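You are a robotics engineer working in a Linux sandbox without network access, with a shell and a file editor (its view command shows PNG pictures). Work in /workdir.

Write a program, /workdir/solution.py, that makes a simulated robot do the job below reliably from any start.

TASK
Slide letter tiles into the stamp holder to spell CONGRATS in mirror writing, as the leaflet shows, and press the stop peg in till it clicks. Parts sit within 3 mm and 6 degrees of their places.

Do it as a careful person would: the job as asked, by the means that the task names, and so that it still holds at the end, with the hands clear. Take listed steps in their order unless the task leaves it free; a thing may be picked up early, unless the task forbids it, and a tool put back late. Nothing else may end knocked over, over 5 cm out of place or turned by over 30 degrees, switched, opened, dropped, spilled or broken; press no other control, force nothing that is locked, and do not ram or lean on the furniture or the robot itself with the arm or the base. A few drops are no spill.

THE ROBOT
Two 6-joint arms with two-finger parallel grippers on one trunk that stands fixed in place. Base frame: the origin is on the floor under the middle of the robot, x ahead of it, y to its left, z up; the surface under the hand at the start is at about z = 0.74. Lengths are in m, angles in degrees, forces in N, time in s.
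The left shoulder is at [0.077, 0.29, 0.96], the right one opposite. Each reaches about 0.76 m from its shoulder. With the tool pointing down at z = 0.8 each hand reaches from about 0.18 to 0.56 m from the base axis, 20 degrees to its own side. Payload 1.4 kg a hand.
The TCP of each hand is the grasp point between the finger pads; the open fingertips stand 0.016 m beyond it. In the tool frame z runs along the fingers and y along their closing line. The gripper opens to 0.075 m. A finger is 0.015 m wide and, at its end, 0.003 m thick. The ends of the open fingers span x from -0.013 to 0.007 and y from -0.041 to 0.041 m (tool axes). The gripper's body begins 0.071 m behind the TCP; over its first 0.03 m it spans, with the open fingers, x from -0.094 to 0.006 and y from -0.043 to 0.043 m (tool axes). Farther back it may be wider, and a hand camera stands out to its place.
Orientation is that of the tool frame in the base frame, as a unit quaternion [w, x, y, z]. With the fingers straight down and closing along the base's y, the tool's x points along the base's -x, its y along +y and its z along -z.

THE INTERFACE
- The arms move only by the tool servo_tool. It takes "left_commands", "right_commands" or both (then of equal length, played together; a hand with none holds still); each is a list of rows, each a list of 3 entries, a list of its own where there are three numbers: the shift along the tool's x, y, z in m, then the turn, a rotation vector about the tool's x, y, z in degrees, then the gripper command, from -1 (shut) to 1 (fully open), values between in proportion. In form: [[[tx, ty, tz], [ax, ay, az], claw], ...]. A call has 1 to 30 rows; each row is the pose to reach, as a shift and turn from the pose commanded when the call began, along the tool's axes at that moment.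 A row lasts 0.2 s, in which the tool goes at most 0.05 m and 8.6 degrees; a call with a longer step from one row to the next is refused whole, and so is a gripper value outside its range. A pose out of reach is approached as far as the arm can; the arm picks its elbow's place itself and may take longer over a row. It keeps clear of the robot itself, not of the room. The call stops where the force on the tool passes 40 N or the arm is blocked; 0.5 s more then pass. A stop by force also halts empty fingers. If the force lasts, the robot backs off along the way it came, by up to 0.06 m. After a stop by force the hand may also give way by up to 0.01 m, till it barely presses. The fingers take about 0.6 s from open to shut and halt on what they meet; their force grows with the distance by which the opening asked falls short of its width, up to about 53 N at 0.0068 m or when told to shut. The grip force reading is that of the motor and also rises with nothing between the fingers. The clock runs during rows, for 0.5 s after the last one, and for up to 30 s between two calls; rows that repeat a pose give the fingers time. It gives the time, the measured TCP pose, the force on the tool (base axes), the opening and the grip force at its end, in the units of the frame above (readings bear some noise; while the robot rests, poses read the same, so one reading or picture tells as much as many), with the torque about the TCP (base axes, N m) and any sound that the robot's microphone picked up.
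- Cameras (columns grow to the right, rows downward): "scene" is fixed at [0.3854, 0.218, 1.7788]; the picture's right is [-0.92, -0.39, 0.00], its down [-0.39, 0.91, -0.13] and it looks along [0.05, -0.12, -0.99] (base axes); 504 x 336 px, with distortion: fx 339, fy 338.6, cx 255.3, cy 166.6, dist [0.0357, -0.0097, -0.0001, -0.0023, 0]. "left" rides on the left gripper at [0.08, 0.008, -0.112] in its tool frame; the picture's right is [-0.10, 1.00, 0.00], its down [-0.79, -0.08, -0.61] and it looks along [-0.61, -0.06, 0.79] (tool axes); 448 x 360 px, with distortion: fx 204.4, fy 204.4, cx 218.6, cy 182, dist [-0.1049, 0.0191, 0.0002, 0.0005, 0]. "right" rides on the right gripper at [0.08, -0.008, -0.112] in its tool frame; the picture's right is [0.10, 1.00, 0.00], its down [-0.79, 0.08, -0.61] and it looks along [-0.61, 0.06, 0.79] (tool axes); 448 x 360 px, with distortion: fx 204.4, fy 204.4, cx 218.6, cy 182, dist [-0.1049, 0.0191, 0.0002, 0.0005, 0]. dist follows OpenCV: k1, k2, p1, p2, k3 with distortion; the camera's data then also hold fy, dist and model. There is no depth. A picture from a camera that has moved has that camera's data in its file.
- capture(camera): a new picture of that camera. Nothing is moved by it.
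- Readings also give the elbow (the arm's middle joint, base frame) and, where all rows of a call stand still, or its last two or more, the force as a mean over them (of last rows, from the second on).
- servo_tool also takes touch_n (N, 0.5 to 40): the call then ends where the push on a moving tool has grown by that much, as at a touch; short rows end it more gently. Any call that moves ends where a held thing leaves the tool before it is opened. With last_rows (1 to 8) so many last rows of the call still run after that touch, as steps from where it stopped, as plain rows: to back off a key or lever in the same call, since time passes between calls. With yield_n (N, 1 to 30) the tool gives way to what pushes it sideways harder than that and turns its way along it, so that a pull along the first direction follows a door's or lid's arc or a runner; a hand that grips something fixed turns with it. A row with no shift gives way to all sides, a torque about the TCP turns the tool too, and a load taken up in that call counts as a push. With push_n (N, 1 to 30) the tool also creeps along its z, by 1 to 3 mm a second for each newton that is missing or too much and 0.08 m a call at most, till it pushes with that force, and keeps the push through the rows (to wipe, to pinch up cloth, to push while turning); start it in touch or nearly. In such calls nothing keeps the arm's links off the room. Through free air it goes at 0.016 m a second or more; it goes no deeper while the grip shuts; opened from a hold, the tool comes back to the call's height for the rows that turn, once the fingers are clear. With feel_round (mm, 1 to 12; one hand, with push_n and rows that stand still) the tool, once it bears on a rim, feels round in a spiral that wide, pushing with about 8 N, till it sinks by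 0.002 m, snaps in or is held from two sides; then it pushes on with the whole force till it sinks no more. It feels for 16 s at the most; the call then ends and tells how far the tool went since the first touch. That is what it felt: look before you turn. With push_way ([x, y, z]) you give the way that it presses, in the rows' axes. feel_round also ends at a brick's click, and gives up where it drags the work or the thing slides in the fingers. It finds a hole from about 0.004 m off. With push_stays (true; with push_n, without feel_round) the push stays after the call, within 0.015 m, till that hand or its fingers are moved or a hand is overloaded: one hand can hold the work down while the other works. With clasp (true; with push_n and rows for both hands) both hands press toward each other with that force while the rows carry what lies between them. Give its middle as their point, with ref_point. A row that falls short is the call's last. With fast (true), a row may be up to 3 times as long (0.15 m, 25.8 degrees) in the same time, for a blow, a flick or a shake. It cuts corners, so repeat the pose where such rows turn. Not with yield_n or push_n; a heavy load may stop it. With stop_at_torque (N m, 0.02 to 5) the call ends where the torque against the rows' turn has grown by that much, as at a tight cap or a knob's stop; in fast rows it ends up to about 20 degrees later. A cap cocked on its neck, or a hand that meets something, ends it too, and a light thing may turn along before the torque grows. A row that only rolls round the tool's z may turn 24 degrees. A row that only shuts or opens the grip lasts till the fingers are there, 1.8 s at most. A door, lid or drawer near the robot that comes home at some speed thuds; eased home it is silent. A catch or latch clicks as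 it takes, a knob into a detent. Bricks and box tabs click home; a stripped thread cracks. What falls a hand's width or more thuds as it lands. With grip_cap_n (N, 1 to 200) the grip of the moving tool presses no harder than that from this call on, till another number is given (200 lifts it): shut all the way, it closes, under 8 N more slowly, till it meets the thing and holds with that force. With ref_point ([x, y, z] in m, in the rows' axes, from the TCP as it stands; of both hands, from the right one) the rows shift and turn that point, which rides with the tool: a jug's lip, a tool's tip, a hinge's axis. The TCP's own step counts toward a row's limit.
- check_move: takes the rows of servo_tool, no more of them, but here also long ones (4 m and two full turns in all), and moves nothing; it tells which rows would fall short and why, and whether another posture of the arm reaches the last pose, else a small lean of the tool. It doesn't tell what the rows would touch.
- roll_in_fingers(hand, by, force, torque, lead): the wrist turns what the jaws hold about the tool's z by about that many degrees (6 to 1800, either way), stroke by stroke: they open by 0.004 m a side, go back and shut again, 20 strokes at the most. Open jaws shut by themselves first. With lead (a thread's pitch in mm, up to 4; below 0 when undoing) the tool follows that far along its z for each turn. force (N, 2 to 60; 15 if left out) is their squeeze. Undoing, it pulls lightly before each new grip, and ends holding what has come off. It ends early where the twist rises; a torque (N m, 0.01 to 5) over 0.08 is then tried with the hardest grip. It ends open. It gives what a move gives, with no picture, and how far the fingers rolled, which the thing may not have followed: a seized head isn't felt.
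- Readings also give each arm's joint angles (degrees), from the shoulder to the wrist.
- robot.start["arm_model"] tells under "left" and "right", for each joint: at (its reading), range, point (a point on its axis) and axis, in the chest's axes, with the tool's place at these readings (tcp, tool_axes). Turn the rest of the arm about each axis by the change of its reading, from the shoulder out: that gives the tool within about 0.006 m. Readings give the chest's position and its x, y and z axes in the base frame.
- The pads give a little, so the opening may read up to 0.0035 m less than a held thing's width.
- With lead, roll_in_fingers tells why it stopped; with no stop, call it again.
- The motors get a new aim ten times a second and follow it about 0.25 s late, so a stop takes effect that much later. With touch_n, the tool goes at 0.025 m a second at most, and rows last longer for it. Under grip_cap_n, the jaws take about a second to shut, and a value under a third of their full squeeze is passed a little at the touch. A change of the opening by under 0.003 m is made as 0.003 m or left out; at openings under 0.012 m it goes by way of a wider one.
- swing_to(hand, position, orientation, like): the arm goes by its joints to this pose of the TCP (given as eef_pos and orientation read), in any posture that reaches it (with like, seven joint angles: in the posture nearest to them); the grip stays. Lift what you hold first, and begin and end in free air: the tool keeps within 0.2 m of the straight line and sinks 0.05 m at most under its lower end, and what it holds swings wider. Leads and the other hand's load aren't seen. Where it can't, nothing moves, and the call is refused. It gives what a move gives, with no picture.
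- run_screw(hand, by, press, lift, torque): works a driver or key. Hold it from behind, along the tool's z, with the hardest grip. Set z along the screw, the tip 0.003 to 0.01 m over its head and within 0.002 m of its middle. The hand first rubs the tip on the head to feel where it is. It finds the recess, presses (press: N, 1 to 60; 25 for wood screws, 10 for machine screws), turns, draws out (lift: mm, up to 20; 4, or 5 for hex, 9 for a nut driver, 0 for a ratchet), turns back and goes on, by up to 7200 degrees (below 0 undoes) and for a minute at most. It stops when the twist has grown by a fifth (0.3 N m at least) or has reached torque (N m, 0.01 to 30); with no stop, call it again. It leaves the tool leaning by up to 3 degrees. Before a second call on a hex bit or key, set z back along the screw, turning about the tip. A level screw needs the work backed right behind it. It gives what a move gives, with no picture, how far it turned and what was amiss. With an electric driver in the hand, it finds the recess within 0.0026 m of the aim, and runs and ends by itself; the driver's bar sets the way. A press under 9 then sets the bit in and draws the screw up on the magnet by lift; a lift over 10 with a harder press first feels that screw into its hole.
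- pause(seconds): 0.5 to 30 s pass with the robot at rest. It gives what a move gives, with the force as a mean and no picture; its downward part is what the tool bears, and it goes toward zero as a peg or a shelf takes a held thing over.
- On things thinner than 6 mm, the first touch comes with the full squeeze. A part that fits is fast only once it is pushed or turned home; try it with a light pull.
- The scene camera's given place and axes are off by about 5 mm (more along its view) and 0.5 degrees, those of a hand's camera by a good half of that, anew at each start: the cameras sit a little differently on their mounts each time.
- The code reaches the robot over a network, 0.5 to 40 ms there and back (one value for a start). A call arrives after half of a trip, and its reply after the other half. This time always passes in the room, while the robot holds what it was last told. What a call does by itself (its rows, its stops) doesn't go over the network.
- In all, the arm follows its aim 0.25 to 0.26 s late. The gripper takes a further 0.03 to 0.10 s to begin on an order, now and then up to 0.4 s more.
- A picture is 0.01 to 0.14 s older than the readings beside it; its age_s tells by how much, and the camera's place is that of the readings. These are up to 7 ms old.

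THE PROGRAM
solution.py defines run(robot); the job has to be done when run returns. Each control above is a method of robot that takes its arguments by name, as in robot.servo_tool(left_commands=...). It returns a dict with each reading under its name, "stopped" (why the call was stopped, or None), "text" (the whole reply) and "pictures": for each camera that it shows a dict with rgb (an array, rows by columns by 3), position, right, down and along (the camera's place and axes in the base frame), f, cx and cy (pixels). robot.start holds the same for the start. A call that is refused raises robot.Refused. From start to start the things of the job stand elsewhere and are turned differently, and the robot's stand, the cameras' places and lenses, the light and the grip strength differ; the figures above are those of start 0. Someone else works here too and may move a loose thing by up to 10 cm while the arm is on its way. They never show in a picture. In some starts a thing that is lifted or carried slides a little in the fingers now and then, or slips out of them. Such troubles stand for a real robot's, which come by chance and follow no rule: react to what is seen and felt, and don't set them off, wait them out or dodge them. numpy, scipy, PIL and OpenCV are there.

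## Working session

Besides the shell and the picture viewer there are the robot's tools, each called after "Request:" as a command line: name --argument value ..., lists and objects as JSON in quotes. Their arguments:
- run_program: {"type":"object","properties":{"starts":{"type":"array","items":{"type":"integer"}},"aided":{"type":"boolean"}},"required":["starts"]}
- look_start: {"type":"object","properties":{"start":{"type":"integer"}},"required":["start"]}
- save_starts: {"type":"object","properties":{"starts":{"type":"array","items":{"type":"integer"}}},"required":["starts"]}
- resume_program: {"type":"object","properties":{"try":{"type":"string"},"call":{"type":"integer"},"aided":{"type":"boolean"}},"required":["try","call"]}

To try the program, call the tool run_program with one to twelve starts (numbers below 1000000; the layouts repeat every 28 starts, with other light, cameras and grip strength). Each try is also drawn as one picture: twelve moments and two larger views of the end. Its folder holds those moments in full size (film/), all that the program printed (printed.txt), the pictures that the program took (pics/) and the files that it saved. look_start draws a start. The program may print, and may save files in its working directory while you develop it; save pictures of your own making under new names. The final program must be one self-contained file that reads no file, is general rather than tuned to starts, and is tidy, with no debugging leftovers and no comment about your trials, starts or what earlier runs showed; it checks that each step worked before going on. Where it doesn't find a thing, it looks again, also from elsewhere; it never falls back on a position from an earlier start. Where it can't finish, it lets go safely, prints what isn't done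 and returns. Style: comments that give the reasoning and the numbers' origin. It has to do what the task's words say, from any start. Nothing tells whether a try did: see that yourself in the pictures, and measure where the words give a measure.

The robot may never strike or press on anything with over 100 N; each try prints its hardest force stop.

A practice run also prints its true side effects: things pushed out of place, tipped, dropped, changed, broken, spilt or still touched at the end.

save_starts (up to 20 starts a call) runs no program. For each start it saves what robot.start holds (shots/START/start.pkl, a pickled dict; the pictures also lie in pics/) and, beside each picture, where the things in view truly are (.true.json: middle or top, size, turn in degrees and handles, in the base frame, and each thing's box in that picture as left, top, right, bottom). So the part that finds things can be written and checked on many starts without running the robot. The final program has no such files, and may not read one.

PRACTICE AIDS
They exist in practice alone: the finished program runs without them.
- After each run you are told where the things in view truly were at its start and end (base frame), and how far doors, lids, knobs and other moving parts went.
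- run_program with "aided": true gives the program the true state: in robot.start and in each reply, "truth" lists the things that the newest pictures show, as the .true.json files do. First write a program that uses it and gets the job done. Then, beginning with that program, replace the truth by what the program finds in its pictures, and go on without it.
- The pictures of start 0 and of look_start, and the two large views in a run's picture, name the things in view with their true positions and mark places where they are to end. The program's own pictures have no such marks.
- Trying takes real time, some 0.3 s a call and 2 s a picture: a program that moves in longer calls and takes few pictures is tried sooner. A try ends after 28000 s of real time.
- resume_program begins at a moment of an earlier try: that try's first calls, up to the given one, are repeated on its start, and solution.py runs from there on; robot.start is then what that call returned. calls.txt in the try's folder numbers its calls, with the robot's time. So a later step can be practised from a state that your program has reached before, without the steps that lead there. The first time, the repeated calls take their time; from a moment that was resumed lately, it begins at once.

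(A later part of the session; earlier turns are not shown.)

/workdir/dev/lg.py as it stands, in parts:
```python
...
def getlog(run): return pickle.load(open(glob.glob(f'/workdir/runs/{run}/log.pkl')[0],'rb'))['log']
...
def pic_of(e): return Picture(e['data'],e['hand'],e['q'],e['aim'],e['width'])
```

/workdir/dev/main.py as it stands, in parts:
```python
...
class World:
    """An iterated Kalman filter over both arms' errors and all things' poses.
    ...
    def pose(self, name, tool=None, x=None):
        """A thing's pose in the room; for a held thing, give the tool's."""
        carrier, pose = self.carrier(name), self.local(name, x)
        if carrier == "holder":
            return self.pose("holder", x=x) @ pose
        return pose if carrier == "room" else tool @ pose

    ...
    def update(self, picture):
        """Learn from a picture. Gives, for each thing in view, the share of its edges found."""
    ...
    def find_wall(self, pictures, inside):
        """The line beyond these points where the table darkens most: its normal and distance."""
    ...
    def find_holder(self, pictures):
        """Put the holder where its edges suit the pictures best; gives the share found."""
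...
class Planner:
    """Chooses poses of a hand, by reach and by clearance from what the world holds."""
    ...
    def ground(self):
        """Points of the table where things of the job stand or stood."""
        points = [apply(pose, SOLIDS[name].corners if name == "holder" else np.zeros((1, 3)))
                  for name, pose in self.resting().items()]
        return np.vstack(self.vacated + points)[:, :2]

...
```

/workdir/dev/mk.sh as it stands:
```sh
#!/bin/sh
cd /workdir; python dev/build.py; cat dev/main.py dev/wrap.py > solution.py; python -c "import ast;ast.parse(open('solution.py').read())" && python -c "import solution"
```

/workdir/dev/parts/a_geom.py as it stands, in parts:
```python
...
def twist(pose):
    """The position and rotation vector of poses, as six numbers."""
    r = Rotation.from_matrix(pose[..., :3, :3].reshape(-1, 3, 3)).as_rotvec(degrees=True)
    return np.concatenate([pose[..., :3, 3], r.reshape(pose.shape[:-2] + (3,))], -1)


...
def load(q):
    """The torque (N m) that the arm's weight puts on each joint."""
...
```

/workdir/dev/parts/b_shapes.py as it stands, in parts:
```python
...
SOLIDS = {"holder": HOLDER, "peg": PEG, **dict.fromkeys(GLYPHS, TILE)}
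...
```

```bash
cd /workdir && cat dev/parts/e_plan.py dev/parts/f_arm.py
```

```text
# ------------------------------------------------------------------------- planning

NARROW, WIDE = 38, 54  # openings: 8 or 16 mm to spare on either side of a tile or the knob
SET_X = 104  # a tile is set down as near the bay's wide mouth as it stands safely
RUN_UP = 9  # the fingers come down this far behind a tile that they are to push
MIDDLE = np.array([400, 0, 0])  # both arms reach this easily
# The plate that the arms stand on, their feet, and the box round a hand that the robot
# keeps clear of these; all as check_move shows them.
TRUNK = Solid(box(-200, 160, -480, 480, 100, 142),
              *(prism(arc(60, y, 60, 60), 100, 300) for y in (-300, 300)))
WRIST, WRIST_BULK = np.array([-TCP, -TCP - LINKS[4]]), 75  # its two motors, in tool axes
GUARD = np.vstack([box(-94, 6, -72, 72, -140, -120), box(-94, 6, -72, 72, -90, -70), CAMERA])


def trunk_gap(hand, q):
    """How far the robot itself takes a hand to be from its body; it goes by the readings."""
    return TRUNK.distance(apply(forward(hand, q), GUARD)).min(-1)


def raised(pose, height):
    return frame(np.multiply.outer(height, Z)) @ pose


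def fingertips(yaw, tilt, lean, height):
    """Tool poses with the shut fingertips over the origin, their lowest corner at this height."""
    poses = hanging((0, 0, 0), yaw, tilt, lean) @ frame((-1, 0, -TIP))
    return raised(poses, height - apply(poses, np.vstack(gripper(0)[:2]))[..., 2].min(-1))


def grips(name):
    """Tool poses, in a thing's frame, that hold it; and a cost, least when nearly upright.

    The fingertips stay 8.5 mm above its underside, which is 4 mm clear of the bay's walls.
    """
    yaws = range(0, 360, {"peg": 15, "holder": 180}.get(name, 90))
    yaw, tilt, x = combinations(yaws, range(-30, 51, 5), range(-80, 41, 20) if name == "holder" else [0])
    poses = hanging(np.outer(x, X), yaw, tilt) @ frame((0, 0, 6 - TIP))
    lowest = apply(poses, finger(0))[..., 2].min(-1)
    return raised(poses, 8.5 + PIN * (name == "peg") - lowest), ((tilt - 5) / 35) ** 2 + np.abs(x) / 100


def pushers():
    """Poses of the shut fingers against a tile's rear face, in its frame; and a cost.

    Side by side they push it squarely. Their tips ride just above the holder's lips.
    """
    yaw, tilt, lean = combinations(range(0, 360, 15), range(-30, 46, 15), range(-30, 31, 15))
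    poses = fingertips(yaw, tilt, lean, 8)
    ribs = np.linspace(finger(0)[:8], finger(0)[8:], 77).reshape(-1, 3)
    x, y, z = np.moveaxis(apply(poses, np.vstack([ribs, ribs * MIRROR])), -1, 0)
    x[z > TILE_TOP] = np.inf
    front = x < x.min(1, keepdims=True) + 1
    poses[:, 0, 3] += HALF - x.min(1)
    poses[:, 1, 3] -= (y * front).sum(1) / front.sum(1)
    return poses, 2 * np.sin(np.radians(yaw)) ** 2 + ((tilt - 5) / 45) ** 2 + (lean / 30) ** 2


PUSHERS = pushers()


class Trouble(Exception):
    """A step cannot be done, or did not go as planned."""


class Planner:
    """Chooses poses of a hand, by reach and by clearance from what the world holds."""

    def __init__(self, world):
        self.world, self.vacated, self.block, self.wall = world, [], None, None
        self.random, self.doubt = np.random.default_rng(0), 0

    def resting(self):
        """The poses of the things that no hand holds."""
        world = self.world
        return {name: world.pose(name) for name in world.places if world.carrier(name) not in SIDE}

    def obstacles(self, skip):
        things = self.resting()
        if self.world.carrier("peg") == "room":
            self.block = frame((*things["peg"][:2, 3], 0))
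        solids = [(SOLIDS[name], pose) for name, pose in things.items() if name not in skip]
        return solids + [(BLOCK, self.block)] * (self.block is not None)

    def room_at(self, spots, skip):
        """How far spots on the table are from all things."""
        return np.min([solid.distance(apply(inv(pose), spots * (1, 1, 0) + 2 * Z))
                       for solid, pose in self.obstacles(skip)], 0)

    def ground(self):
        """Points of the table where things of the job stand or stood."""
        points = [apply(pose, SOLIDS[name].corners if name == "holder" else np.zeros((1, 3)))
                  for name, pose in self.resting().items()]
        return np.vstack(self.vacated + points)[:, :2]

    def beyond(self, points, robot=True):
        """How far points lie outside the area that these, and the robot's front, span."""
        front = [(60, 300), (60, -300), (400, 130), (400, -130)] * robot
        fence = ConvexHull([*self.ground(), *front]).equations
        return (points[..., :2] @ fence[:, :2].T + fence[:, 2]).max(-1)

    def clearance(self, tools, width, held=None, skip=()):
        """The least gap between the hand, with what it holds, and anything else."""
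        parts = [*gripper(width), CAMERA]
        if held:
            parts.append(apply(self.world.local(held), SOLIDS[held].corners))
        hand = Solid(*parts)
        points = apply(tools, hand.corners)
        # Outside that area stand the walls and the leaflet, which leans back by 20 degrees.
        gap = np.minimum(points[..., 2], 40 + 0.36 * points[..., 2] - self.beyond(points)).min(-1)
        out, wall = self.wall
        bulk = np.hstack([points @ out, apply(tools, WRIST) @ out + WRIST_BULK]).max(-1)
        gap = np.minimum(gap, wall - bulk)
        for solid, pose in self.obstacles(skip):
            local = inv(pose) @ tools
            near = norm(local[:, :2, 3]) < 300
            if near.any():
                gaps = hand.distance(apply(inv(local[near]), solid.corners)), solid.distance(apply(local[near], hand.corners))
                gap[near] = np.minimum(gap[near], np.hstack(gaps).min(-1))
        return gap

    def strain(self, hand, tools, spare=2):
        """How near to its limits the arm is at each pose; inf out of reach."""
        q = self.world.joints(hand, tools)
        short = norm(self.world.tool(hand, q)[..., :3, 3] - tools[..., :3, 3])
        least = np.minimum(slack(q), trunk_gap(hand, q) - 4)
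        return np.where((least > spare) & (short < 1), 3 * np.exp(-np.abs(least) / 12), np.inf)

    def cost(self, hand, tools, width, skip, spare=2):
        """The same with the nearness of obstacles added; inf without that many mm to spare."""
        cost = self.strain(hand, tools, spare)
        reached = np.isfinite(cost)
        if reached.any():
            gap = self.clearance(tools[reached], width, skip=skip)
            cost[reached] += np.where(gap > spare, 3 * np.exp(-np.abs(gap) / 4), np.inf)
        return cost

    def choose(self, costs):
        """The hand and index of the least cost, or None. After failures, chance has a say."""
        costs = {hand: cost + self.doubt * self.random.random(cost.shape) for hand, cost in costs.items()}
        hand = min(costs, key=lambda hand: costs[hand].min())
        return (hand, costs[hand].argmin()) if np.isfinite(costs[hand].min()) else None

    def line(self, hand, q, tool, step):
        """Joint angles that take the TCP straight to a pose; the joints share the turn evenly."""
        world = self.world
        start, end = world.tool(hand, q)[:3, 3], world.joints(hand, tool)
        n = int(max(norm(tool[:3, 3] - start) / step, np.abs(end - q).max() / 6)) + 1
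        poses = world.tool(hand, np.linspace(q, end, n + 1)[1:])
        poses[:, :3, 3] = np.linspace(start, tool[:3, 3], n + 1)[1:]
        return np.clip(world.joints(hand, poses), LOW, HIGH)

    def route(self, hand, q, tool, width):
        """The lowest way up, across and down to a pose that keeps 14 mm clear, or else the best."""
        start, held, routes = self.world.tool(hand, q), self.world.held(hand), []
        for height, inwards in itertools.product((0, 70, 95, 130, 180), (0, 0.5)):
            up, over = (raised(pose, max(0, height - pose[2, 3])) for pose in (start, tool))
            half = self.world.tool(hand, (self.world.joints(hand, up) + self.world.joints(hand, over)) / 2)
            half[:3, 3] = (up + over)[:3, 3] / 2
            half[:2, 3] += inwards * (MIDDLE - half[:3, 3])[:2]
            legs = [q[None]]
            for pose in (up, half, over, tool):
                legs.append(self.line(hand, legs[-1][-1], pose, 20))
            across = np.vstack([legs[1][-1], *legs[2:4]])
            gap = self.clearance(self.world.tool(hand, across), width, held)
            gap = min(gap.min(), trunk_gap(hand, across).min())
            routes.append((gap - height / 100 - inwards, np.vstack(legs[1:])))
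            if gap > 14:
                break
        return max(routes, key=lambda route: route[0])[1]

    def seats(self, name):
        """Where a thing goes into the holder, in the holder's frame, each way round that will do."""
        if name == "peg":
            return frame((HOLE, 0, FLOOR - PIN), np.outer(range(0, 360, 30), Z))
        return frame((SET_X, 0, FLOOR), np.outer((0, 180) if name in REVERSIBLE else (0,), Z))

    def seating(self, hand, name, holds, spare=2):
        """The cost of seating a thing, each way round (rows), with each of these grips."""
        tools = self.world.pose("holder") @ self.seats(name)[:, None] @ holds
        return self.cost(hand, tools, NARROW, [name], spare)

    def grip(self, name):
        """The hand and grip to take a thing with, best one that can seat it too; or None."""
        holds, own = grips(name)
        detour = np.inf if name == "peg" else 6  # the peg cannot be stood down on the way
        choice = self.choose({hand: own + self.cost(hand, self.world.pose(name) @ holds, NARROW, [name])
                              + np.minimum(self.seating(hand, name, holds).min(0), detour) for hand in SIDE})
        return choice and (choice[0], holds[choice[1]])

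    def stopover(self, hand, name):
        """Where to stand a held tile down so that the next grip can seat it."""
        holds, own = grips(name)
        x, y, yaw = self.random.uniform((200, -350, 0), (620, 350, 360), (6000, 3)).T
        poses = frame(np.transpose([x, y, 0 * x]), np.outer(yaw, Z))
        poses = poses[(self.room_at(poses[:, :3, 3], [name]) > 36) & (self.beyond(poses[:, :3, 3], False) < 0)][:250]
        cost = self.cost(hand, poses @ inv(self.world.local(name)), NARROW, [name])
        later = {other: own + self.seating(other, name, holds).min(0) for other in SIDE}
        rough = cost + np.min([(later[other] + self.strain(other, poses[:, None] @ holds)).min(1) for other in SIDE], 0)
        best = np.argsort(rough)[:20]
        cost = cost[best] + np.min([(later[other] + self.cost(other, poses[best, None] @ holds, NARROW, [name])).min(1)
                                    for other in SIDE], 0)
        if np.isinf(cost).all():
            raise Trouble(f"no place was found to take {name} from anew")
        return poses[best[cost.argmin()]]

    def drag(self, name):
        """The hand, its pose on a tile's top, and a free way to drag it towards the middle."""
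        place = self.world.pose(name)[:3, 3]
        angle, length = combinations(range(-75, 76, 15), (25, 45, 70, 95))
        ways = turn(Z, angle)[:, :3, :3] @ unit(MIDDLE - place) * length[:, None]
        room = self.room_at(place + np.linspace(ways / 4, ways, 7), [name])
        free = (room.min(0) > 23) & (self.beyond(place + ways, False) < 5)
        way = ways[np.argmin(norm(place + ways - MIDDLE) + 3 * np.maximum(36 - room[-1], 0) + 1000 * ~free)]
        yaw, tilt, lean = combinations(range(0, 360, 15), range(-30, 61, 10), range(-50, 51, 10))
        # Pressed a little behind its middle, it slides and does not tip.
        tools = frame(place - 4 * unit(way)) @ fingertips(yaw, tilt, lean, LETTER_Z)
        choice = self.choose({hand: (tilt**2 + lean**2) / 50**2
                              + np.max([self.cost(hand, frame(t * way) @ tools, 0, [name]) for t in (0, 0.5, 1)], 0)
                              for hand in SIDE})
        if not choice or not free.any():
            raise Trouble(f"{name} is out of reach")
        return choice[0], tools[choice[1]], way

    def pushing(self, hand, holder, start, name):
        """The cost of each pusher, for sliding a tile from this x to its place."""
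        poses, own = PUSHERS
        ends = [holder @ frame((x, 0, FLOOR)) @ poses for x in (start + RUN_UP, PLACES[name] - 4)]
        return own + np.max([self.cost(hand, end, 0, [name, "holder"]) for end in ends], 0)

    def push(self, name):
        """The hand and pusher that slide a tile from where it is to its place."""
        holder, start = self.world.pose("holder"), self.world.local(name)[0, 3]
        choice = self.choose({hand: self.pushing(hand, holder, start, name) for hand in SIDE})
        if not choice:
            raise Trouble(f"no hand can push {name} home")
        return choice[0], PUSHERS[0][choice[1]]

    def hardship(self, holder):
        """The cost of the hardest part of loading the holder, if it stood at this pose."""
        costs = [min(self.pushing(hand, holder, SET_X, WORD[0]).min() for hand in SIDE)]
        for name in (WORD[-1], "peg"):
            holds, own = grips(name)
            tools = holder @ self.seats(name)[0] @ holds
            costs.append(min((own + self.cost(hand, tools, NARROW, ["holder"])).min() for hand in SIDE))
        self.costs = costs
        return max(costs)

    def draw(self, home):
        """The hand, grip and goal for drawing an awkward holder to a handier place; or None.

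        It stays within 42 mm of its home, as nothing may end over 50 mm out of place.
        """
        now, best = self.world.pose("holder"), None
        least = min(self.hardship(now), 100) - 1
        holds, own = grips("holder")
        others = [apply(pose, solid.corners) for solid, pose in self.obstacles(["holder", *self.world.loaded()])]
        for angle in range(0, 360, 15) if least > 2 else ():
            goal = frame(42 * turn(Z, angle)[:3, 0]) @ home
            on_the_way = frame(np.linspace(0, (goal - now)[:3, 3], 5)[1:]) @ now
            if (HOLDER.distance(apply(inv(on_the_way), np.vstack(others))).min() < 6
                    or self.beyond(apply(goal, HOLDER.corners), False).max() > 20):
                continue
            hardship = self.hardship(goal)
            if hardship < least:
                choice = self.choose({hand: own + np.max([self.cost(hand, pose @ holds, FULL_WIDTH, ["holder"])
                                                          for pose in (now, goal)], 0) for hand in SIDE})
                if choice:
                    least, best = hardship, (choice[0], holds[choice[1]], goal)
        return best

    def sight(self, picture, tools, spots):
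        """The chance that a tile at each spot would be read from each of these tool poses."""
        lens = self.world.lens(picture.hand)
        cameras, local = tools @ lens, apply(inv(tools), spots)
        chance = np.clip((picture.detail(cameras[:, None], spots) - 0.25) / 0.25, 0, 0.9)
        chance *= picture.shows(apply(inv(lens), local), 25)
        chance[chance > 0] *= picture.gripper.entry(lens[:3, 3], local[chance > 0], 10) > 1
        return chance

    def view(self, picture, spots, weights):
        """The safe pose, of many drawn by chance, that shows most of these spots; and its worth."""
        hand = picture.hand
        x, y, z, yaw, tilt, lean = self.random.uniform((200, -400, 70, -110, -25, -25), (700, 400, 160, 110, 35, 25), (2000, 6)).T
        yaw += np.degrees(np.arctan2(y - shoulder(hand)[1], x))
        tools = hanging(np.transpose([x, y, z]), yaw, tilt, lean)
        tools = tools[(self.strain(hand, tools) < 1.5) & (self.beyond(tools[:, :3, 3]) < 20)]
        worth = np.concatenate([self.sight(picture, some, spots) @ weights for some in np.array_split(tools, 20)])
        best = np.argsort(-worth)[:100]
        worth = np.where(self.clearance(tools[best], WIDE) > 15, worth[best], -1)
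        return worth.max(), hand, tools[best[worth.argmax()]]


# --------------------------------------------------------------------------- motion

STIFFNESS = np.array([1.4, 1.4, 1.4, 0.5, 0.175, 0.175])  # N m per degree of command


class Arm:
    """Drives one arm by its joints, making up for their friction."""

    def __init__(self, robot, hand):
        self.robot, self.hand = robot, hand
        self.note(robot.start)
        self.aim, self.opening, self.parked = self.q, FULL_WIDTH, False

    def note(self, reply):
        self.reply, self.q = reply, read_joints(self.hand, reply)
        self.width = 1000 * reply[self.hand + "_grip_width"]

    def swing(self, q):
        """Go to these joint angles. Unlike rows, this does not build on the last command."""
        tool, s = forward(self.hand, q), -SIDE[self.hand]
        with contextlib.suppress(self.robot.Refused):  # then the arm stays as it is
            self.note(self.robot.swing_to(
                hand=self.hand, position=((tool[:3, 3] + TABLE) / 1000).tolist(),
                orientation=np.roll(Rotation.from_matrix(tool[:3, :3]).as_quat(), 1).tolist(),
                like=np.array([s * q[0], q[1], 0, q[2], q[3], s * q[4] + 90, s * q[5]]).tolist()))
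            self.aim = q

    def send(self, aims):
        """Command these joint angles, a row each, or more where a step is too long for one."""
        rows = [self.aim]
        for aim in np.clip(aims, LOW - 3, HIGH + 3):
            step = twist(inv(forward(self.hand, rows[-1])) @ forward(self.hand, aim))
            count = int(max(norm(step[:3]) / 40, norm(step[3:]) / 7.5)) + 1
            rows.extend(np.linspace(rows[-1], aim, count + 1)[1:])
        claw, self.heard = 2 * self.opening / FULL_WIDTH - 1, ""
        for first in range(1, len(rows), 30):
            some = np.array(rows[first:first + 30])
            steps = twist(inv(forward(self.hand, self.aim)) @ forward(self.hand, some))
            commands = [[(step[:3] / 1000).tolist(), step[3:].tolist(), claw] for step in steps]
            self.note(self.robot.servo_tool(**{self.hand + "_commands": commands}))
            self.aim, self.parked = some[-1], False
            self.heard += str(self.reply.get("heard", ""))
            if self.reply["stopped"]:
                self.aim = self.q
                raise Trouble(self.reply["stopped"])
            if "out of reach" in self.reply["text"]:
                self.swing(self.q)  # the command is known again; pictures will show the rest
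                break

    def lead(self, q, way):
        """How far ahead a joint's command must be as it moves this way (-1 to 1).

        The shoulder's friction grows with its load; it and the elbow also sag a little.
        """
        lag = np.array([0.36, 0.41, 0.95, 0.8, 0.75, 0.82]) + 0.11 * load(q) * (0, 1, 0, 0, 0, 0)
        return way * lag - (0, 0.25, 0.15, 0, 0, 0)

    def follow(self, path):
        """Move through these joint angles and come to rest."""
        way = np.clip(np.diff(path, axis=0, prepend=self.q[None]) / 0.03, -1, 1)
        aims = path + self.lead(path, way)
        self.send(np.vstack([aims, aims[-1]]))

    def grip(self, opening):
        self.opening = opening
        self.send([self.aim] * 2)
```

```bash
cd /workdir && cat dev/parts/g_job.py
```

```text
# -------------------------------------------------------------------------- the job

# Views for the left hand (x, y, z, yaw, tilt, lean); the right one's mirror them. They keep
# high and near the robot, and turn the wrist every way, which brings out the arm's errors.
SURVEY = [(270, 190, 160, 0, -5, 0), (330, 170, 130, 70, 5, -15), (400, 130, 125, -5, 18, 0),
          (400, 60, 115, 60, 0, -22), (410, -10, 115, -115, 0, 22), (310, 80, 110, -30, -20, 0),
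          (290, -30, 150, -75, 5, 5), (400, -50, 150, -30, 15, -15)]
SUBSETS = [list(some) for n in range(1, 5) for some in itertools.combinations(range(6), n)]
LEAST_STEP = np.array([0.15, 0.45, 0.45, 0.45, 0.45, 0.45])  # of a joint that breaks loose


class Job:
    def __init__(self, robot):
        self.robot, self.world = robot, World(robot.start)
        self.plan = Planner(self.world)
        self.arms = {hand: Arm(robot, hand) for hand in SIDE}
        self.pictures, self.done = [], set()
        self.lost, self.taken_from, self.holder_lost = {}, {}, False

    # ---- moving

    def tool(self, arm):
        return self.world.tool(arm.hand, arm.q, arm.aim)

    def glide(self, arm, tool, step=10):
        arm.follow(self.plan.line(arm.hand, arm.q, tool, step))

    def rise(self, arm, height=28):
        self.glide(arm, raised(self.tool(arm), height))

    def travel(self, arm, tool):
        arm.follow(self.plan.route(arm.hand, arm.q, tool, max(arm.width, arm.opening)))

    def fold(self, arm, q):
        """Go straight by the joints; only for ways high above the table."""
        arm.follow(np.linspace(arm.q, q, int(np.abs(q - arm.q).max() / 5) + 3)[1:])

    def park(self, arm):
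        """Fold an arm up over its own foot, out of the other's way."""
        if not arm.parked:
            q = np.array([10.0 * SIDE[arm.hand], -15, 85, 80, 0, 0])
            if self.plan.wall:
                self.travel(arm, self.world.tool(arm.hand, q))
            else:
                self.fold(arm, q)
            arm.swing(q)
            arm.parked = True

    def use(self, hand):
        self.park(self.arms["left" if hand == "right" else "right"])
        return self.arms[hand]

    def settle(self, arm, goal, point, tolerance):
        """Nudge a frame that rides on the tool to the goal; tells whether it was there already.

        The joints stick and slip, so only those few are moved that help the most.
        """
        extra = np.zeros(6)
        for nudges in range(8):
            miss = twist(inv(self.tool(arm) @ point) @ goal) / tolerance
            if np.abs(miss).max() < 1:
                break
            moves = jacobian(arm.hand, arm.q, point) / np.reshape(tolerance, (6, 1))
            steps = np.zeros((len(SUBSETS), 6))
            for step, some in zip(steps, SUBSETS):
                best = np.linalg.lstsq(moves[:, some], miss, rcond=None)[0]
                step[some] = np.sign(best) * np.maximum(np.abs(best), LEAST_STEP[some])
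            scatter = (steps != 0) @ (LEAST_STEP / 3 * norm(moves.T)) ** 2
            step = steps[np.argmin(norm(miss - steps @ moves.T) ** 2 + scatter)]
            before, way = arm.q, np.sign(step)
            arm.send([np.where(way, arm.q + step + arm.lead(arm.q, way) + way * extra, arm.aim)] * 2)
            extra = np.where(np.abs(arm.q - before) < 0.08, extra + 0.2 * np.abs(way), 0)
        return nudges == 0

    def press(self, arm, point, force):
        """Bear on something with a force (N, in the room's axes) at a frame on the tool.

        Each joint is commanded ahead by its share of the load, so nothing pushes sideways.
        """
        moves = (self.tool(arm) @ point)[:3, :3] @ jacobian(arm.hand, arm.q, point)[:3]
        ahead = np.degrees(force @ moves / 1000) / STIFFNESS
        aim = arm.q + ahead + arm.lead(arm.q, np.clip(ahead, -1, 1))
        arm.send([*np.linspace(arm.aim, aim, 4)[1:], aim])

    # ---- looking

    def snap(self, arm):
        data = self.robot.capture(camera=arm.hand)["pictures"][arm.hand]
        self.pictures.append(Picture(data, arm.hand, arm.q, arm.aim, arm.width))
        return self.world.update(self.pictures[-1])

    def confirm(self, arm, *names):
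        """Take a picture, and make sure that it shows these things where they should be."""
        shares = self.snap(arm)
        for name in names:
            if shares.get(name, 0) < SEEN:
                if name == "holder":
                    self.holder_lost = True
                elif self.world.carrier(name) != arm.hand:
                    self.lose(name, self.world.pose(name))
                raise Trouble(f"{name} is not where it should be")

    def lose(self, name, pose):
        self.plan.vacated.append(pose[:3, 3])
        self.lost[name] = len(self.pictures), pose[None, :2, 3]
        del self.world.places[name]

    def survey(self):
        """Look the table over with both hands, and find the holder and the wall."""
        world, first = self.world, len(self.pictures)
        if "holder" in world.places:
            world.shake("holder", 60, 20)
        for hand, s in SIDE.items():
            arm = self.use(hand)
            arm.opening = 0
            self.park(arm)
            for x, y, z, yaw, tilt, lean in SURVEY:
                self.fold(arm, backward(hand, hanging((x, s * y, z), s * yaw, tilt, s * lean), LOW[2]))
                self.snap(arm)
        pictures = self.pictures[first:]
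        self.holder_lost = world.find_holder(pictures) < SEEN
        for picture in pictures:
            world.update(picture)
        self.home, self.handy = world.pose("holder"), False
        self.plan.wall = world.find_wall(pictures, [*self.plan.ground(), (60, 380), (60, -380)])

    def search(self, name):
        """Look, view by view, at what has not been seen well since the thing went missing."""
        world, plan = self.world, self.plan
        since, around = self.lost.get(name, (0, plan.ground()))
        spots = combinations(range(135, 790, 30), range(-495, 500, 30), [10]).T
        weights = np.exp(-norm(spots[:, None, :2] - around).min(1) / 100)
        for _ in range(10):
            for p in self.pictures[since:]:
                weights *= 1 - plan.sight(p, world.tool(p.hand, p.q, p.aim)[None], spots)[0]
            since = len(self.pictures)
            last = {picture.hand: picture for picture in self.pictures}
            _, hand, tool = max((plan.view(p, spots, weights) for p in last.values()), key=lambda view: view[0])
            arm = self.use(hand)
            self.travel(arm, tool)
            self.snap(arm)
            if not world.carrier(name) and name != "peg":
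                world.find_in_slot(self.pictures[-1], name)
            if world.carrier(name):
                return self.confirm(arm, name)
        self.lost[name] = since, plan.ground()
        raise Trouble(f"{name} was not found")

    # ---- handling

    def clasp(self, arm, name, hold):
        """Bring the open hand round a thing and shut it; False if the thing has been moved."""
        world = self.world
        tool = world.pose(name) @ hold
        self.travel(arm, raised(tool, 30))
        self.confirm(arm, name)
        now = world.pose(name) @ hold
        if norm((now - tool)[:3, 3]) > 15 or np.isinf(self.plan.cost(arm.hand, now[None], NARROW, [name], 0)):
            return False
        foot = frame((*hold[:2, 3], 0))  # the part of it under the hand
        self.settle(arm, raised(world.pose(name), 30) @ foot, inv(hold) @ foot, (3, 3, 8, 3, 3, 4))
        self.glide(arm, world.pose(name) @ hold, 5)
        for _ in range(3):
            self.confirm(arm, name)
            if self.settle(arm, world.pose(name) @ foot, inv(hold) @ foot, (2, 2, 1.5, 2, 2, 3)):
                break
        arm.grip(0)
        return True

    def draw_holder(self):
        """If the holder stands too far off or too near the wall, draw it along by its flanks."""
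        world = self.world
        choice = self.plan.draw(self.home)
        if not choice:
            return
        hand, hold, goal = choice
        arm = self.use(hand)
        arm.opening = FULL_WIDTH
        if not self.clasp(arm, "holder", hold) or abs(arm.width - 2 * FLANK) > 6:
            raise Trouble("the fingers missed the holder")
        # It drags with some 14 N, so the command has to run far ahead of the soft arm.
        hold = inv(world.pose("holder")) @ self.tool(arm)
        for _ in range(15):
            pose = self.tool(arm) @ inv(hold)
            if norm((pose - goal)[:2, 3]) < 4:
                break
            arm.send([arm.aim + (world.joints(hand, goal @ hold) - arm.q) / 2] * 2)
        arm.send(np.linspace(arm.aim, arm.q, 4))
        arm.grip(FULL_WIDTH)
        world.put("holder", frame((*pose[:2, 3], 0), heading(pose) * Z), flat(4, 2))
        self.rise(arm, 35)
        self.confirm(arm, "holder")

    def take(self, name):
        """Pick a thing up; a tile that no grip can reach is dragged nearer instead."""
        world, plan = self.world, self.plan
        choice = plan.grip(name)
        if not choice:
            return self.drag(name)
        arm, hold = self.use(choice[0]), choice[1]
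        roomy = plan.clearance((world.pose(name) @ hold)[None], WIDE + 8, skip=[name])[0] > 3
        arm.opening = WIDE if roomy else NARROW
        if not self.clasp(arm, name, hold):
            return None
        pose = world.pose(name)
        if not 17 < arm.width < 26:
            self.lose(name, pose)
            raise Trouble(f"the fingers missed {name}")
        if name == "peg":  # being round, it counts as square to the jaws
            pose = pose @ turn(Z, heading(inv(pose) @ self.tool(arm) @ turn(Y, 180)))
        plan.vacated.append(pose[:3, 3])
        self.taken_from[name] = pose
        # The jaws centre it and square it up, about all but their closing line.
        local = inv(self.tool(arm)) @ pose
        local[1, 3] = 0
        local = local @ frame(rotation=np.degrees(np.cross(local[1, :3], np.round(local[1, :3]))))
        world.put(name, local, np.full(6, 0.5), arm.hand)
        world.shake(name, 1, 1)
        self.rise(arm)
        self.confirm(arm, name)

    def drag(self, name):
        world = self.world
        hand, tool, way = self.plan.drag(name)
        arm, hold = self.use(hand), inv(world.pose(name)) @ tool
        arm.opening = WIDE
        self.travel(arm, raised(tool, 35))
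        self.confirm(arm, name)
        if norm((world.pose(name) @ hold - tool)[:3, 3]) > 15:
            return
        arm.opening, tool = 0, world.pose(name) @ hold
        self.glide(arm, raised(tool, 8), 5)
        self.settle(arm, raised(world.pose(name), 8), inv(hold), (2, 2, 3, 3, 3, 3))
        self.glide(arm, raised(tool, -8), 4)
        self.glide(arm, frame(way) @ raised(tool, -8), 6)
        self.rise(arm, 40)
        self.lose(name, frame(way) @ world.pose(name))
        arm.grip(WIDE)
        self.snap(arm)

    def stand_down(self, arm, name, pose):
        """Put a held thing down at a pose in the room."""
        world = self.world
        self.travel(arm, raised(pose, 25) @ inv(world.local(name)))
        self.confirm(arm, name)
        if self.plan.room_at(pose[None, :3, 3], [name])[0] < 26:
            return  # the picture shows something in the way
        self.glide(arm, raised(pose, -3) @ inv(world.local(name)), 5)
        pose = world.pose(name, self.tool(arm))
        arm.grip(NARROW)
        world.put(name, frame((*pose[:2, 3], 0), heading(pose) * Z), flat(2, 2))
        self.rise(arm)
        self.confirm(arm, name)

    def seat(self, name):
        """Bring a held thing over its seat and put it in."""
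        world, arm = self.world, self.arms[self.world.carrier(name)]
        costs = self.plan.seating(arm.hand, name, inv(world.local(name))[None], 0)
        if np.isinf(costs).all():  # not with this grip
            return self.stand_down(arm, name, self.plan.stopover(arm.hand, name))
        seat = self.plan.seats(name)[costs.argmin()]

        def goal(z):
            return raised(world.pose("holder") @ seat, z)

        def tool(z):
            return goal(z) @ inv(world.local(name))

        # It is lined up 4 mm above the hole's rim, or the bay's walls.
        above, tolerance = ((PIN + 4, (0.8, 0.8, 2, 1.5, 1.5, 10)) if name == "peg"
                            else (8, (2, 0.7, 2, 1.5, 1.5, 1.5)))
        self.travel(arm, tool(above + 22))
        self.confirm(arm, "holder", name)
        for _ in range(3):
            self.glide(arm, tool(above), 6)
            for _ in range(4):
                self.confirm(arm, "holder", name)
                if self.settle(arm, goal(above), world.local(name), tolerance):
                    break
            self.glide(arm, tool(PIN - 5 if name == "peg" else -2), 3)
            x, y, z = self.felt(arm, name)
            if name == "peg" and np.hypot(x - HOLE, y) < 1.8:
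                return self.lock(arm, name)
            if name != "peg" and z < WALL_TOP - 1.5 and x < END - 2 and abs(y) < 3.5:
                return self.let_go(arm, name, frame((x - SET_X) * X) @ seat, (1.5, 0.7, 0, 0, 0, 2))
        raise Trouble(f"{name} did not go into its seat")

    def felt(self, arm, name):
        """Look at a held thing that has touched the holder; gives its place there."""
        self.world.shake(name, 0.5, 1)
        self.world.shake("holder", 0.3, 0.2)
        self.confirm(arm, "holder", name)
        return (inv(self.world.pose("holder")) @ self.world.pose(name, self.tool(arm)))[:3, 3]

    def let_go(self, arm, name, pose, spread):
        """Leave a thing at a pose in the holder."""
        arm.grip(NARROW)
        self.world.put(name, pose, spread, "holder")
        self.rise(arm)
        self.confirm(arm, name)

    def lock(self, arm, name):
        """Press the peg, which stands in its hole, ever harder till it clicks."""
        for force in range(6, 39, 3):
            self.press(arm, self.world.local(name), -force * Z)
            if arm.heard:
                break
        clicked = arm.heard
        self.press(arm, self.world.local(name), 0 * Z)
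        self.felt(arm, name)
        self.let_go(arm, name, frame((HOLE, 0, FLOOR - PIN)), (0.2, 0.2, 3, 0, 0, 0))
        if not clicked:
            raise Trouble("the peg did not click")
        self.done.add(name)

    def slide(self, name):
        """Push a tile along the slot, up against the stop or the tile before it."""
        world = self.world
        hand, pusher = self.plan.push(name)
        arm = self.use(hand)

        def goal(x, z=0):
            return world.pose("holder") @ frame((x, 0, FLOOR + z))

        arm.opening = WIDE
        self.travel(arm, goal(world.local(name)[0, 3] + RUN_UP, 30) @ pusher)
        self.confirm(arm, "holder", name)
        arm.grip(0)
        x = world.local(name)[0, 3] + RUN_UP
        self.glide(arm, goal(x, 16) @ pusher, 6)
        self.settle(arm, goal(x, 16), inv(pusher), (3, 2.5, 4, 4, 4, 5))
        self.glide(arm, goal(x) @ pusher, 6)
        # The soft arm turns 25 mm into about 10 N, too little to shift the holder if
        # the tile jams; 12 mm past its place press it home.
        before = np.inf
        while x < before - 3:
            self.glide(arm, goal(max(x - 25, PLACES[name] - 12)) @ pusher, 8)
            before, x = x, (inv(world.pose("holder")) @ self.tool(arm) @ inv(pusher))[0, 3]
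        self.glide(arm, goal(x + 6) @ pusher, 6)
        self.rise(arm, 35)
        arm.grip(WIDE)
        turned = 180 * round(heading(world.local(name)) / 180) * Z
        world.put(name, frame((max(x, PLACES[name]), 0, FLOOR), turned), (3, 0.5, 0, 0, 0, 1), "holder")
        world.shake("holder", 1, 0.5)
        self.confirm(arm, "holder", name)
        x = world.local(name)[0, 3]
        if x > LIP_END + HALF - 2:
            self.jammed = name
        if x > PLACES[name] + 2:
            raise Trouble(f"{name} stopped short of its place")
        # From now on its letter helps to place the holder.
        world.put(name, frame((PLACES[name], 0, FLOOR), turned), (0.5, 0.5, 0, 0, 0, 0.5), "holder")
        self.done.add(name)

    def recover(self):
        """Lift the working hand clear, and find out whether it still holds its thing."""
        for arm in self.arms.values():
            if arm.parked:
                continue
            name = self.world.held(arm.hand)
            if not name:
                arm.grip(max(arm.opening, NARROW * (arm.width > 5)))
            self.rise(arm, np.clip(85 - self.tool(arm)[2, 3], 0, 45))
            arm.swing(arm.q)
            if name and arm.width < 15:
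                self.lose(name, self.world.pose(name, self.tool(arm)))
            elif name:
                self.world.shake(name, 4, 10)
            self.snap(arm)
        if self.holder_lost:
            self.survey()

    def finish(self, name):
        """Do whatever a thing needs next, till it is in its place."""
        self.plan.doubt, self.jammed = 0, None
        for _ in range(25):
            carrier = self.world.carrier(name)
            step = {None: self.search, "room": self.take, "holder": self.slide}.get(carrier, self.seat)
            if carrier == "holder" and name in ("peg", self.jammed):
                step, self.jammed = self.take, None
            try:
                if not self.handy:
                    self.draw_holder()
                    self.handy = True
                step(name)
            except Trouble as trouble:
                print(trouble)
                self.plan.doubt += 0.5
                self.recover()
                if self.plan.doubt > 2.5:
                    return False
            if name in self.done:
                return True
        return False

    def run(self):
        self.survey()
        for name in [*WORD, "peg"]:
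            if not self.finish(name):
                print("not done:", name)
                break
        for arm in self.arms.values():
            self.park(arm)


def run(robot):
    Job(robot).run()
```

```bash
cd /workdir && sh dev/mk.sh; rm -f trace.txt; ls runs | tail -8; cat dev/t3.py; cat dev/t11.py; cat dev/lg.py; nproc
```

```text
017_start22
017_start9
018_start1
018_start12
018_start16
018_start2
018_start22
018_start9
from data import *
def align(W,T):
    N=[n for n in W.places if n in T and n!='holder']; A=np.array([W.pose(n)[:2,3] for n in N]); B=np.array([T[n][:2,3] for n in N])
    a,b=A-A.mean(0),B-B.mean(0); th=np.degrees(np.arctan2((a[:,0]*b[:,1]-a[:,1]*b[:,0]).sum(),(a*b).sum()))
    return frame([*B.mean(0),0],th*Z)@frame([*-A.mean(0),0])
def start_of(run): return pickle.load(open(f"/workdir/shots/{run.split('start')[1]}/start.pkl",'rb'))
def report(W,T):
    G=align(W,T); out=[]
    for n in W.places:
        if n not in T: continue
        e=twist(inv(T[n])@G@W.pose(n)); per=180 if n in REVERSIBLE else 360
        out.append('%s %.1f,%.0f'%(n,norm(e[:2]),0 if n=='peg' else (e[5]+per/2)%per-per/2))
    print('   ',twist(G)[[0,1,5]],' | '.join(out),'missing',set(SOLIDS)-set(W.places))
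if __name__=='__main__':
  for run in sys.argv[1:] or RUNS:
    log=survey(run); W=World(start_of(run)); t0=time.time(); put=W.put; puts=[]
    W.put=lambda n,*a:(puts.append(n),put(n,*a))
    for e in log:
        sh=W.update(e['P'])
        if len(sys.argv)==2: print(e['hand'],' '.join('%s %.2f'%kv for kv in sh.items()),puts); puts.clear()
    print(run,round(time.time()-t0,1),''.join(puts)); report(W,log[-1]['T'])
    for h in SIDE:
        if len(sys.argv)>1: print('   ',*[W.x[W.slot[h,p]] for p in ARM_ERRORS][:5],np.sqrt(W.cov.diagonal()[W.slot[h,'mount']]))
from lg import *
import cv2
from t3 import start_of
def find_wall(W,pictures,inside):
    cell=5
    spots=np.moveaxis(np.mgrid[0:1000:cell,-700:700:cell,0:1][...,0],0,-1)+0.0
    fall,cover=0,1
    for picture in pictures:
        camera,lens=W.camera(picture),W.lens(picture.hand)
        points=apply(inv(camera),spots)
        seen=picture.shows(points)&(picture.detail(camera,spots)>0.08)
        seen[seen]=picture.gripper.entry(lens[:3,3],apply(lens,points[seen]),10)>1
        light=np.log(picture.sample(picture.light,picture.project(points))+12)
        slope=np.stack(np.gradient(light),-1)
        fall,cover=fall-seen[...,None]*slope/(norm(slope)[...,None]+0.1),cover+seen[...,None]
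    fall=(fall/cover).reshape(-1,2)
    res=[]
    for angle in np.radians(range(-120,121,1)):
        out=np.array([np.cos(angle),np.sin(angle)])
        gaps=(spots[...,:2].reshape(-1,2)@out-(inside@out).max())/cell
        near=(gaps>0)&(gaps<60)
        sums=ndimage.gaussian_filter1d(np.bincount(gaps[near].astype(int),(fall@out)[near],60),1)*cell
        res.append((sums.max(),np.degrees(angle),(inside@out).max()+cell*(sums.argmax()+0.5),cell*(sums.argmax()+.5)))
    res=np.array(res); a=res[res[:,0].argmax()]; r2=res[abs(res[:,1]-a[1])>25]
    return a,r2[r2[:,0].argmax()],fall.reshape(200,280,2)
if __name__=='__main__':
  ims=[]
  for run in RUNS+['017_start9','017_start12','017_start22','017_start16']:
    if run.startswith('017'):
        L=[e for e in getlog(run) if e['kind']=='snap']; pics=[pic_of(e) for e in L[:16]]; W=world_of(L[16])
    else:
        L=survey(run); W=World(start_of(run.split('_')[1])); pics=[e['P'] for e in L[:16]]
        for p in pics: W.update(p)
        W.find_holder(pics)
    P=Planner(W); t0=time.time()
    a,b,f=find_wall(W,pics,np.vstack([P.ground(),(60,380),(60,-380)]))
    print(run,a,b,round(time.time()-t0,1))
    im=cv2.cvtColor(np.clip(norm(f)*500,0,255).astype(np.uint8),cv2.COLOR_GRAY2BGR)
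    for l,c in((a,(0,0,255)),(b,(255,0,0))):
        n=np.array([np.cos(np.radians(l[1])),np.sin(np.radians(l[1]))])
        for t in range(-900,900,40):
            p=n*l[2]+t*n[::-1]*(1,-1); cv2.circle(im,(int((p[1]+700)/5),int(p[0]/5)),1,c,-1)
    ims.append(im[::-1,::-1])
  while len(ims)%5: ims.append(ims[0]*0)
  cv2.imwrite('m.png',np.vstack([np.hstack(ims[i:i+5]) for i in range(0,len(ims),5)]))
from data import *
np.set_printoptions(precision=1)
def getlog(run): return pickle.load(open(glob.glob(f'/workdir/runs/{run}/log.pkl')[0],'rb'))['log']
def world_of(e):
    W=World.__new__(World); W.__dict__.update(e['before']); W.cov=W.cov.astype(float); return W
def pic_of(e): return Picture(e['data'],e['hand'],e['q'],e['aim'],e['width'])
2
```

```bash
cd /workdir/dev && cat > t20.py <<'EOF'
from lg import *
from t3 import start_of
for run in sys.argv[1:]:
    L=[e for e in getlog(run) if e['kind']=='snap']; pics=[pic_of(e) for e in L[:16]]
    W=World(pickle.load(open(f'/workdir/runs/{run}/log.pkl','rb'))['start'])
    t0=time.time()
    for p in pics: W.update(p)
    s=W.find_holder(pics)
    for p in pics: W.update(p)
    h=L[15]['T']['holder']
    P=Planner(W)
    print(run,round(s,2),np.sort(W.tried)[-3:]*100,twist(W.pose('holder'))[[0,1,5]],h[0][:2],h[1],set(SOLIDS)-set(W.places),W.find_wall(pics,[*P.ground(),(60,380),(60,-380)]),round(time.time()-t0))
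EOF
python t20.py 018_start1 018_start2 018_start22 018_start9
```

```text
018_start1 0.79 [63.6 64.9 79.4] [ 384.1  -76.5 -137.2] [380. -78.] -137.0 set() (array([0.7, 0.7, 0. ]), np.float64(615.2412189287852)) 9
018_start2 0.84 [66.6 67.9 83.9] [264.2 117.3 -76. ] [275. 116.] -76.0 set() (array([0., 1., 0.]), np.float64(461.0)) 9
018_start22 0.88 [73.8 76.6 87.7] [518.1 228.   46.2] [516. 223.] 46.0 set() (array([0.7, 0.7, 0. ]), np.float64(666.1370011312528)) 10
018_start9 0.82 [65.3 67.5 82.5] [ 438.   -20.1 -138.7] [438. -23.] -139.0 {'N'} (array([0.7, 0.7, 0. ]), np.float64(660.5396452347469)) 10
```

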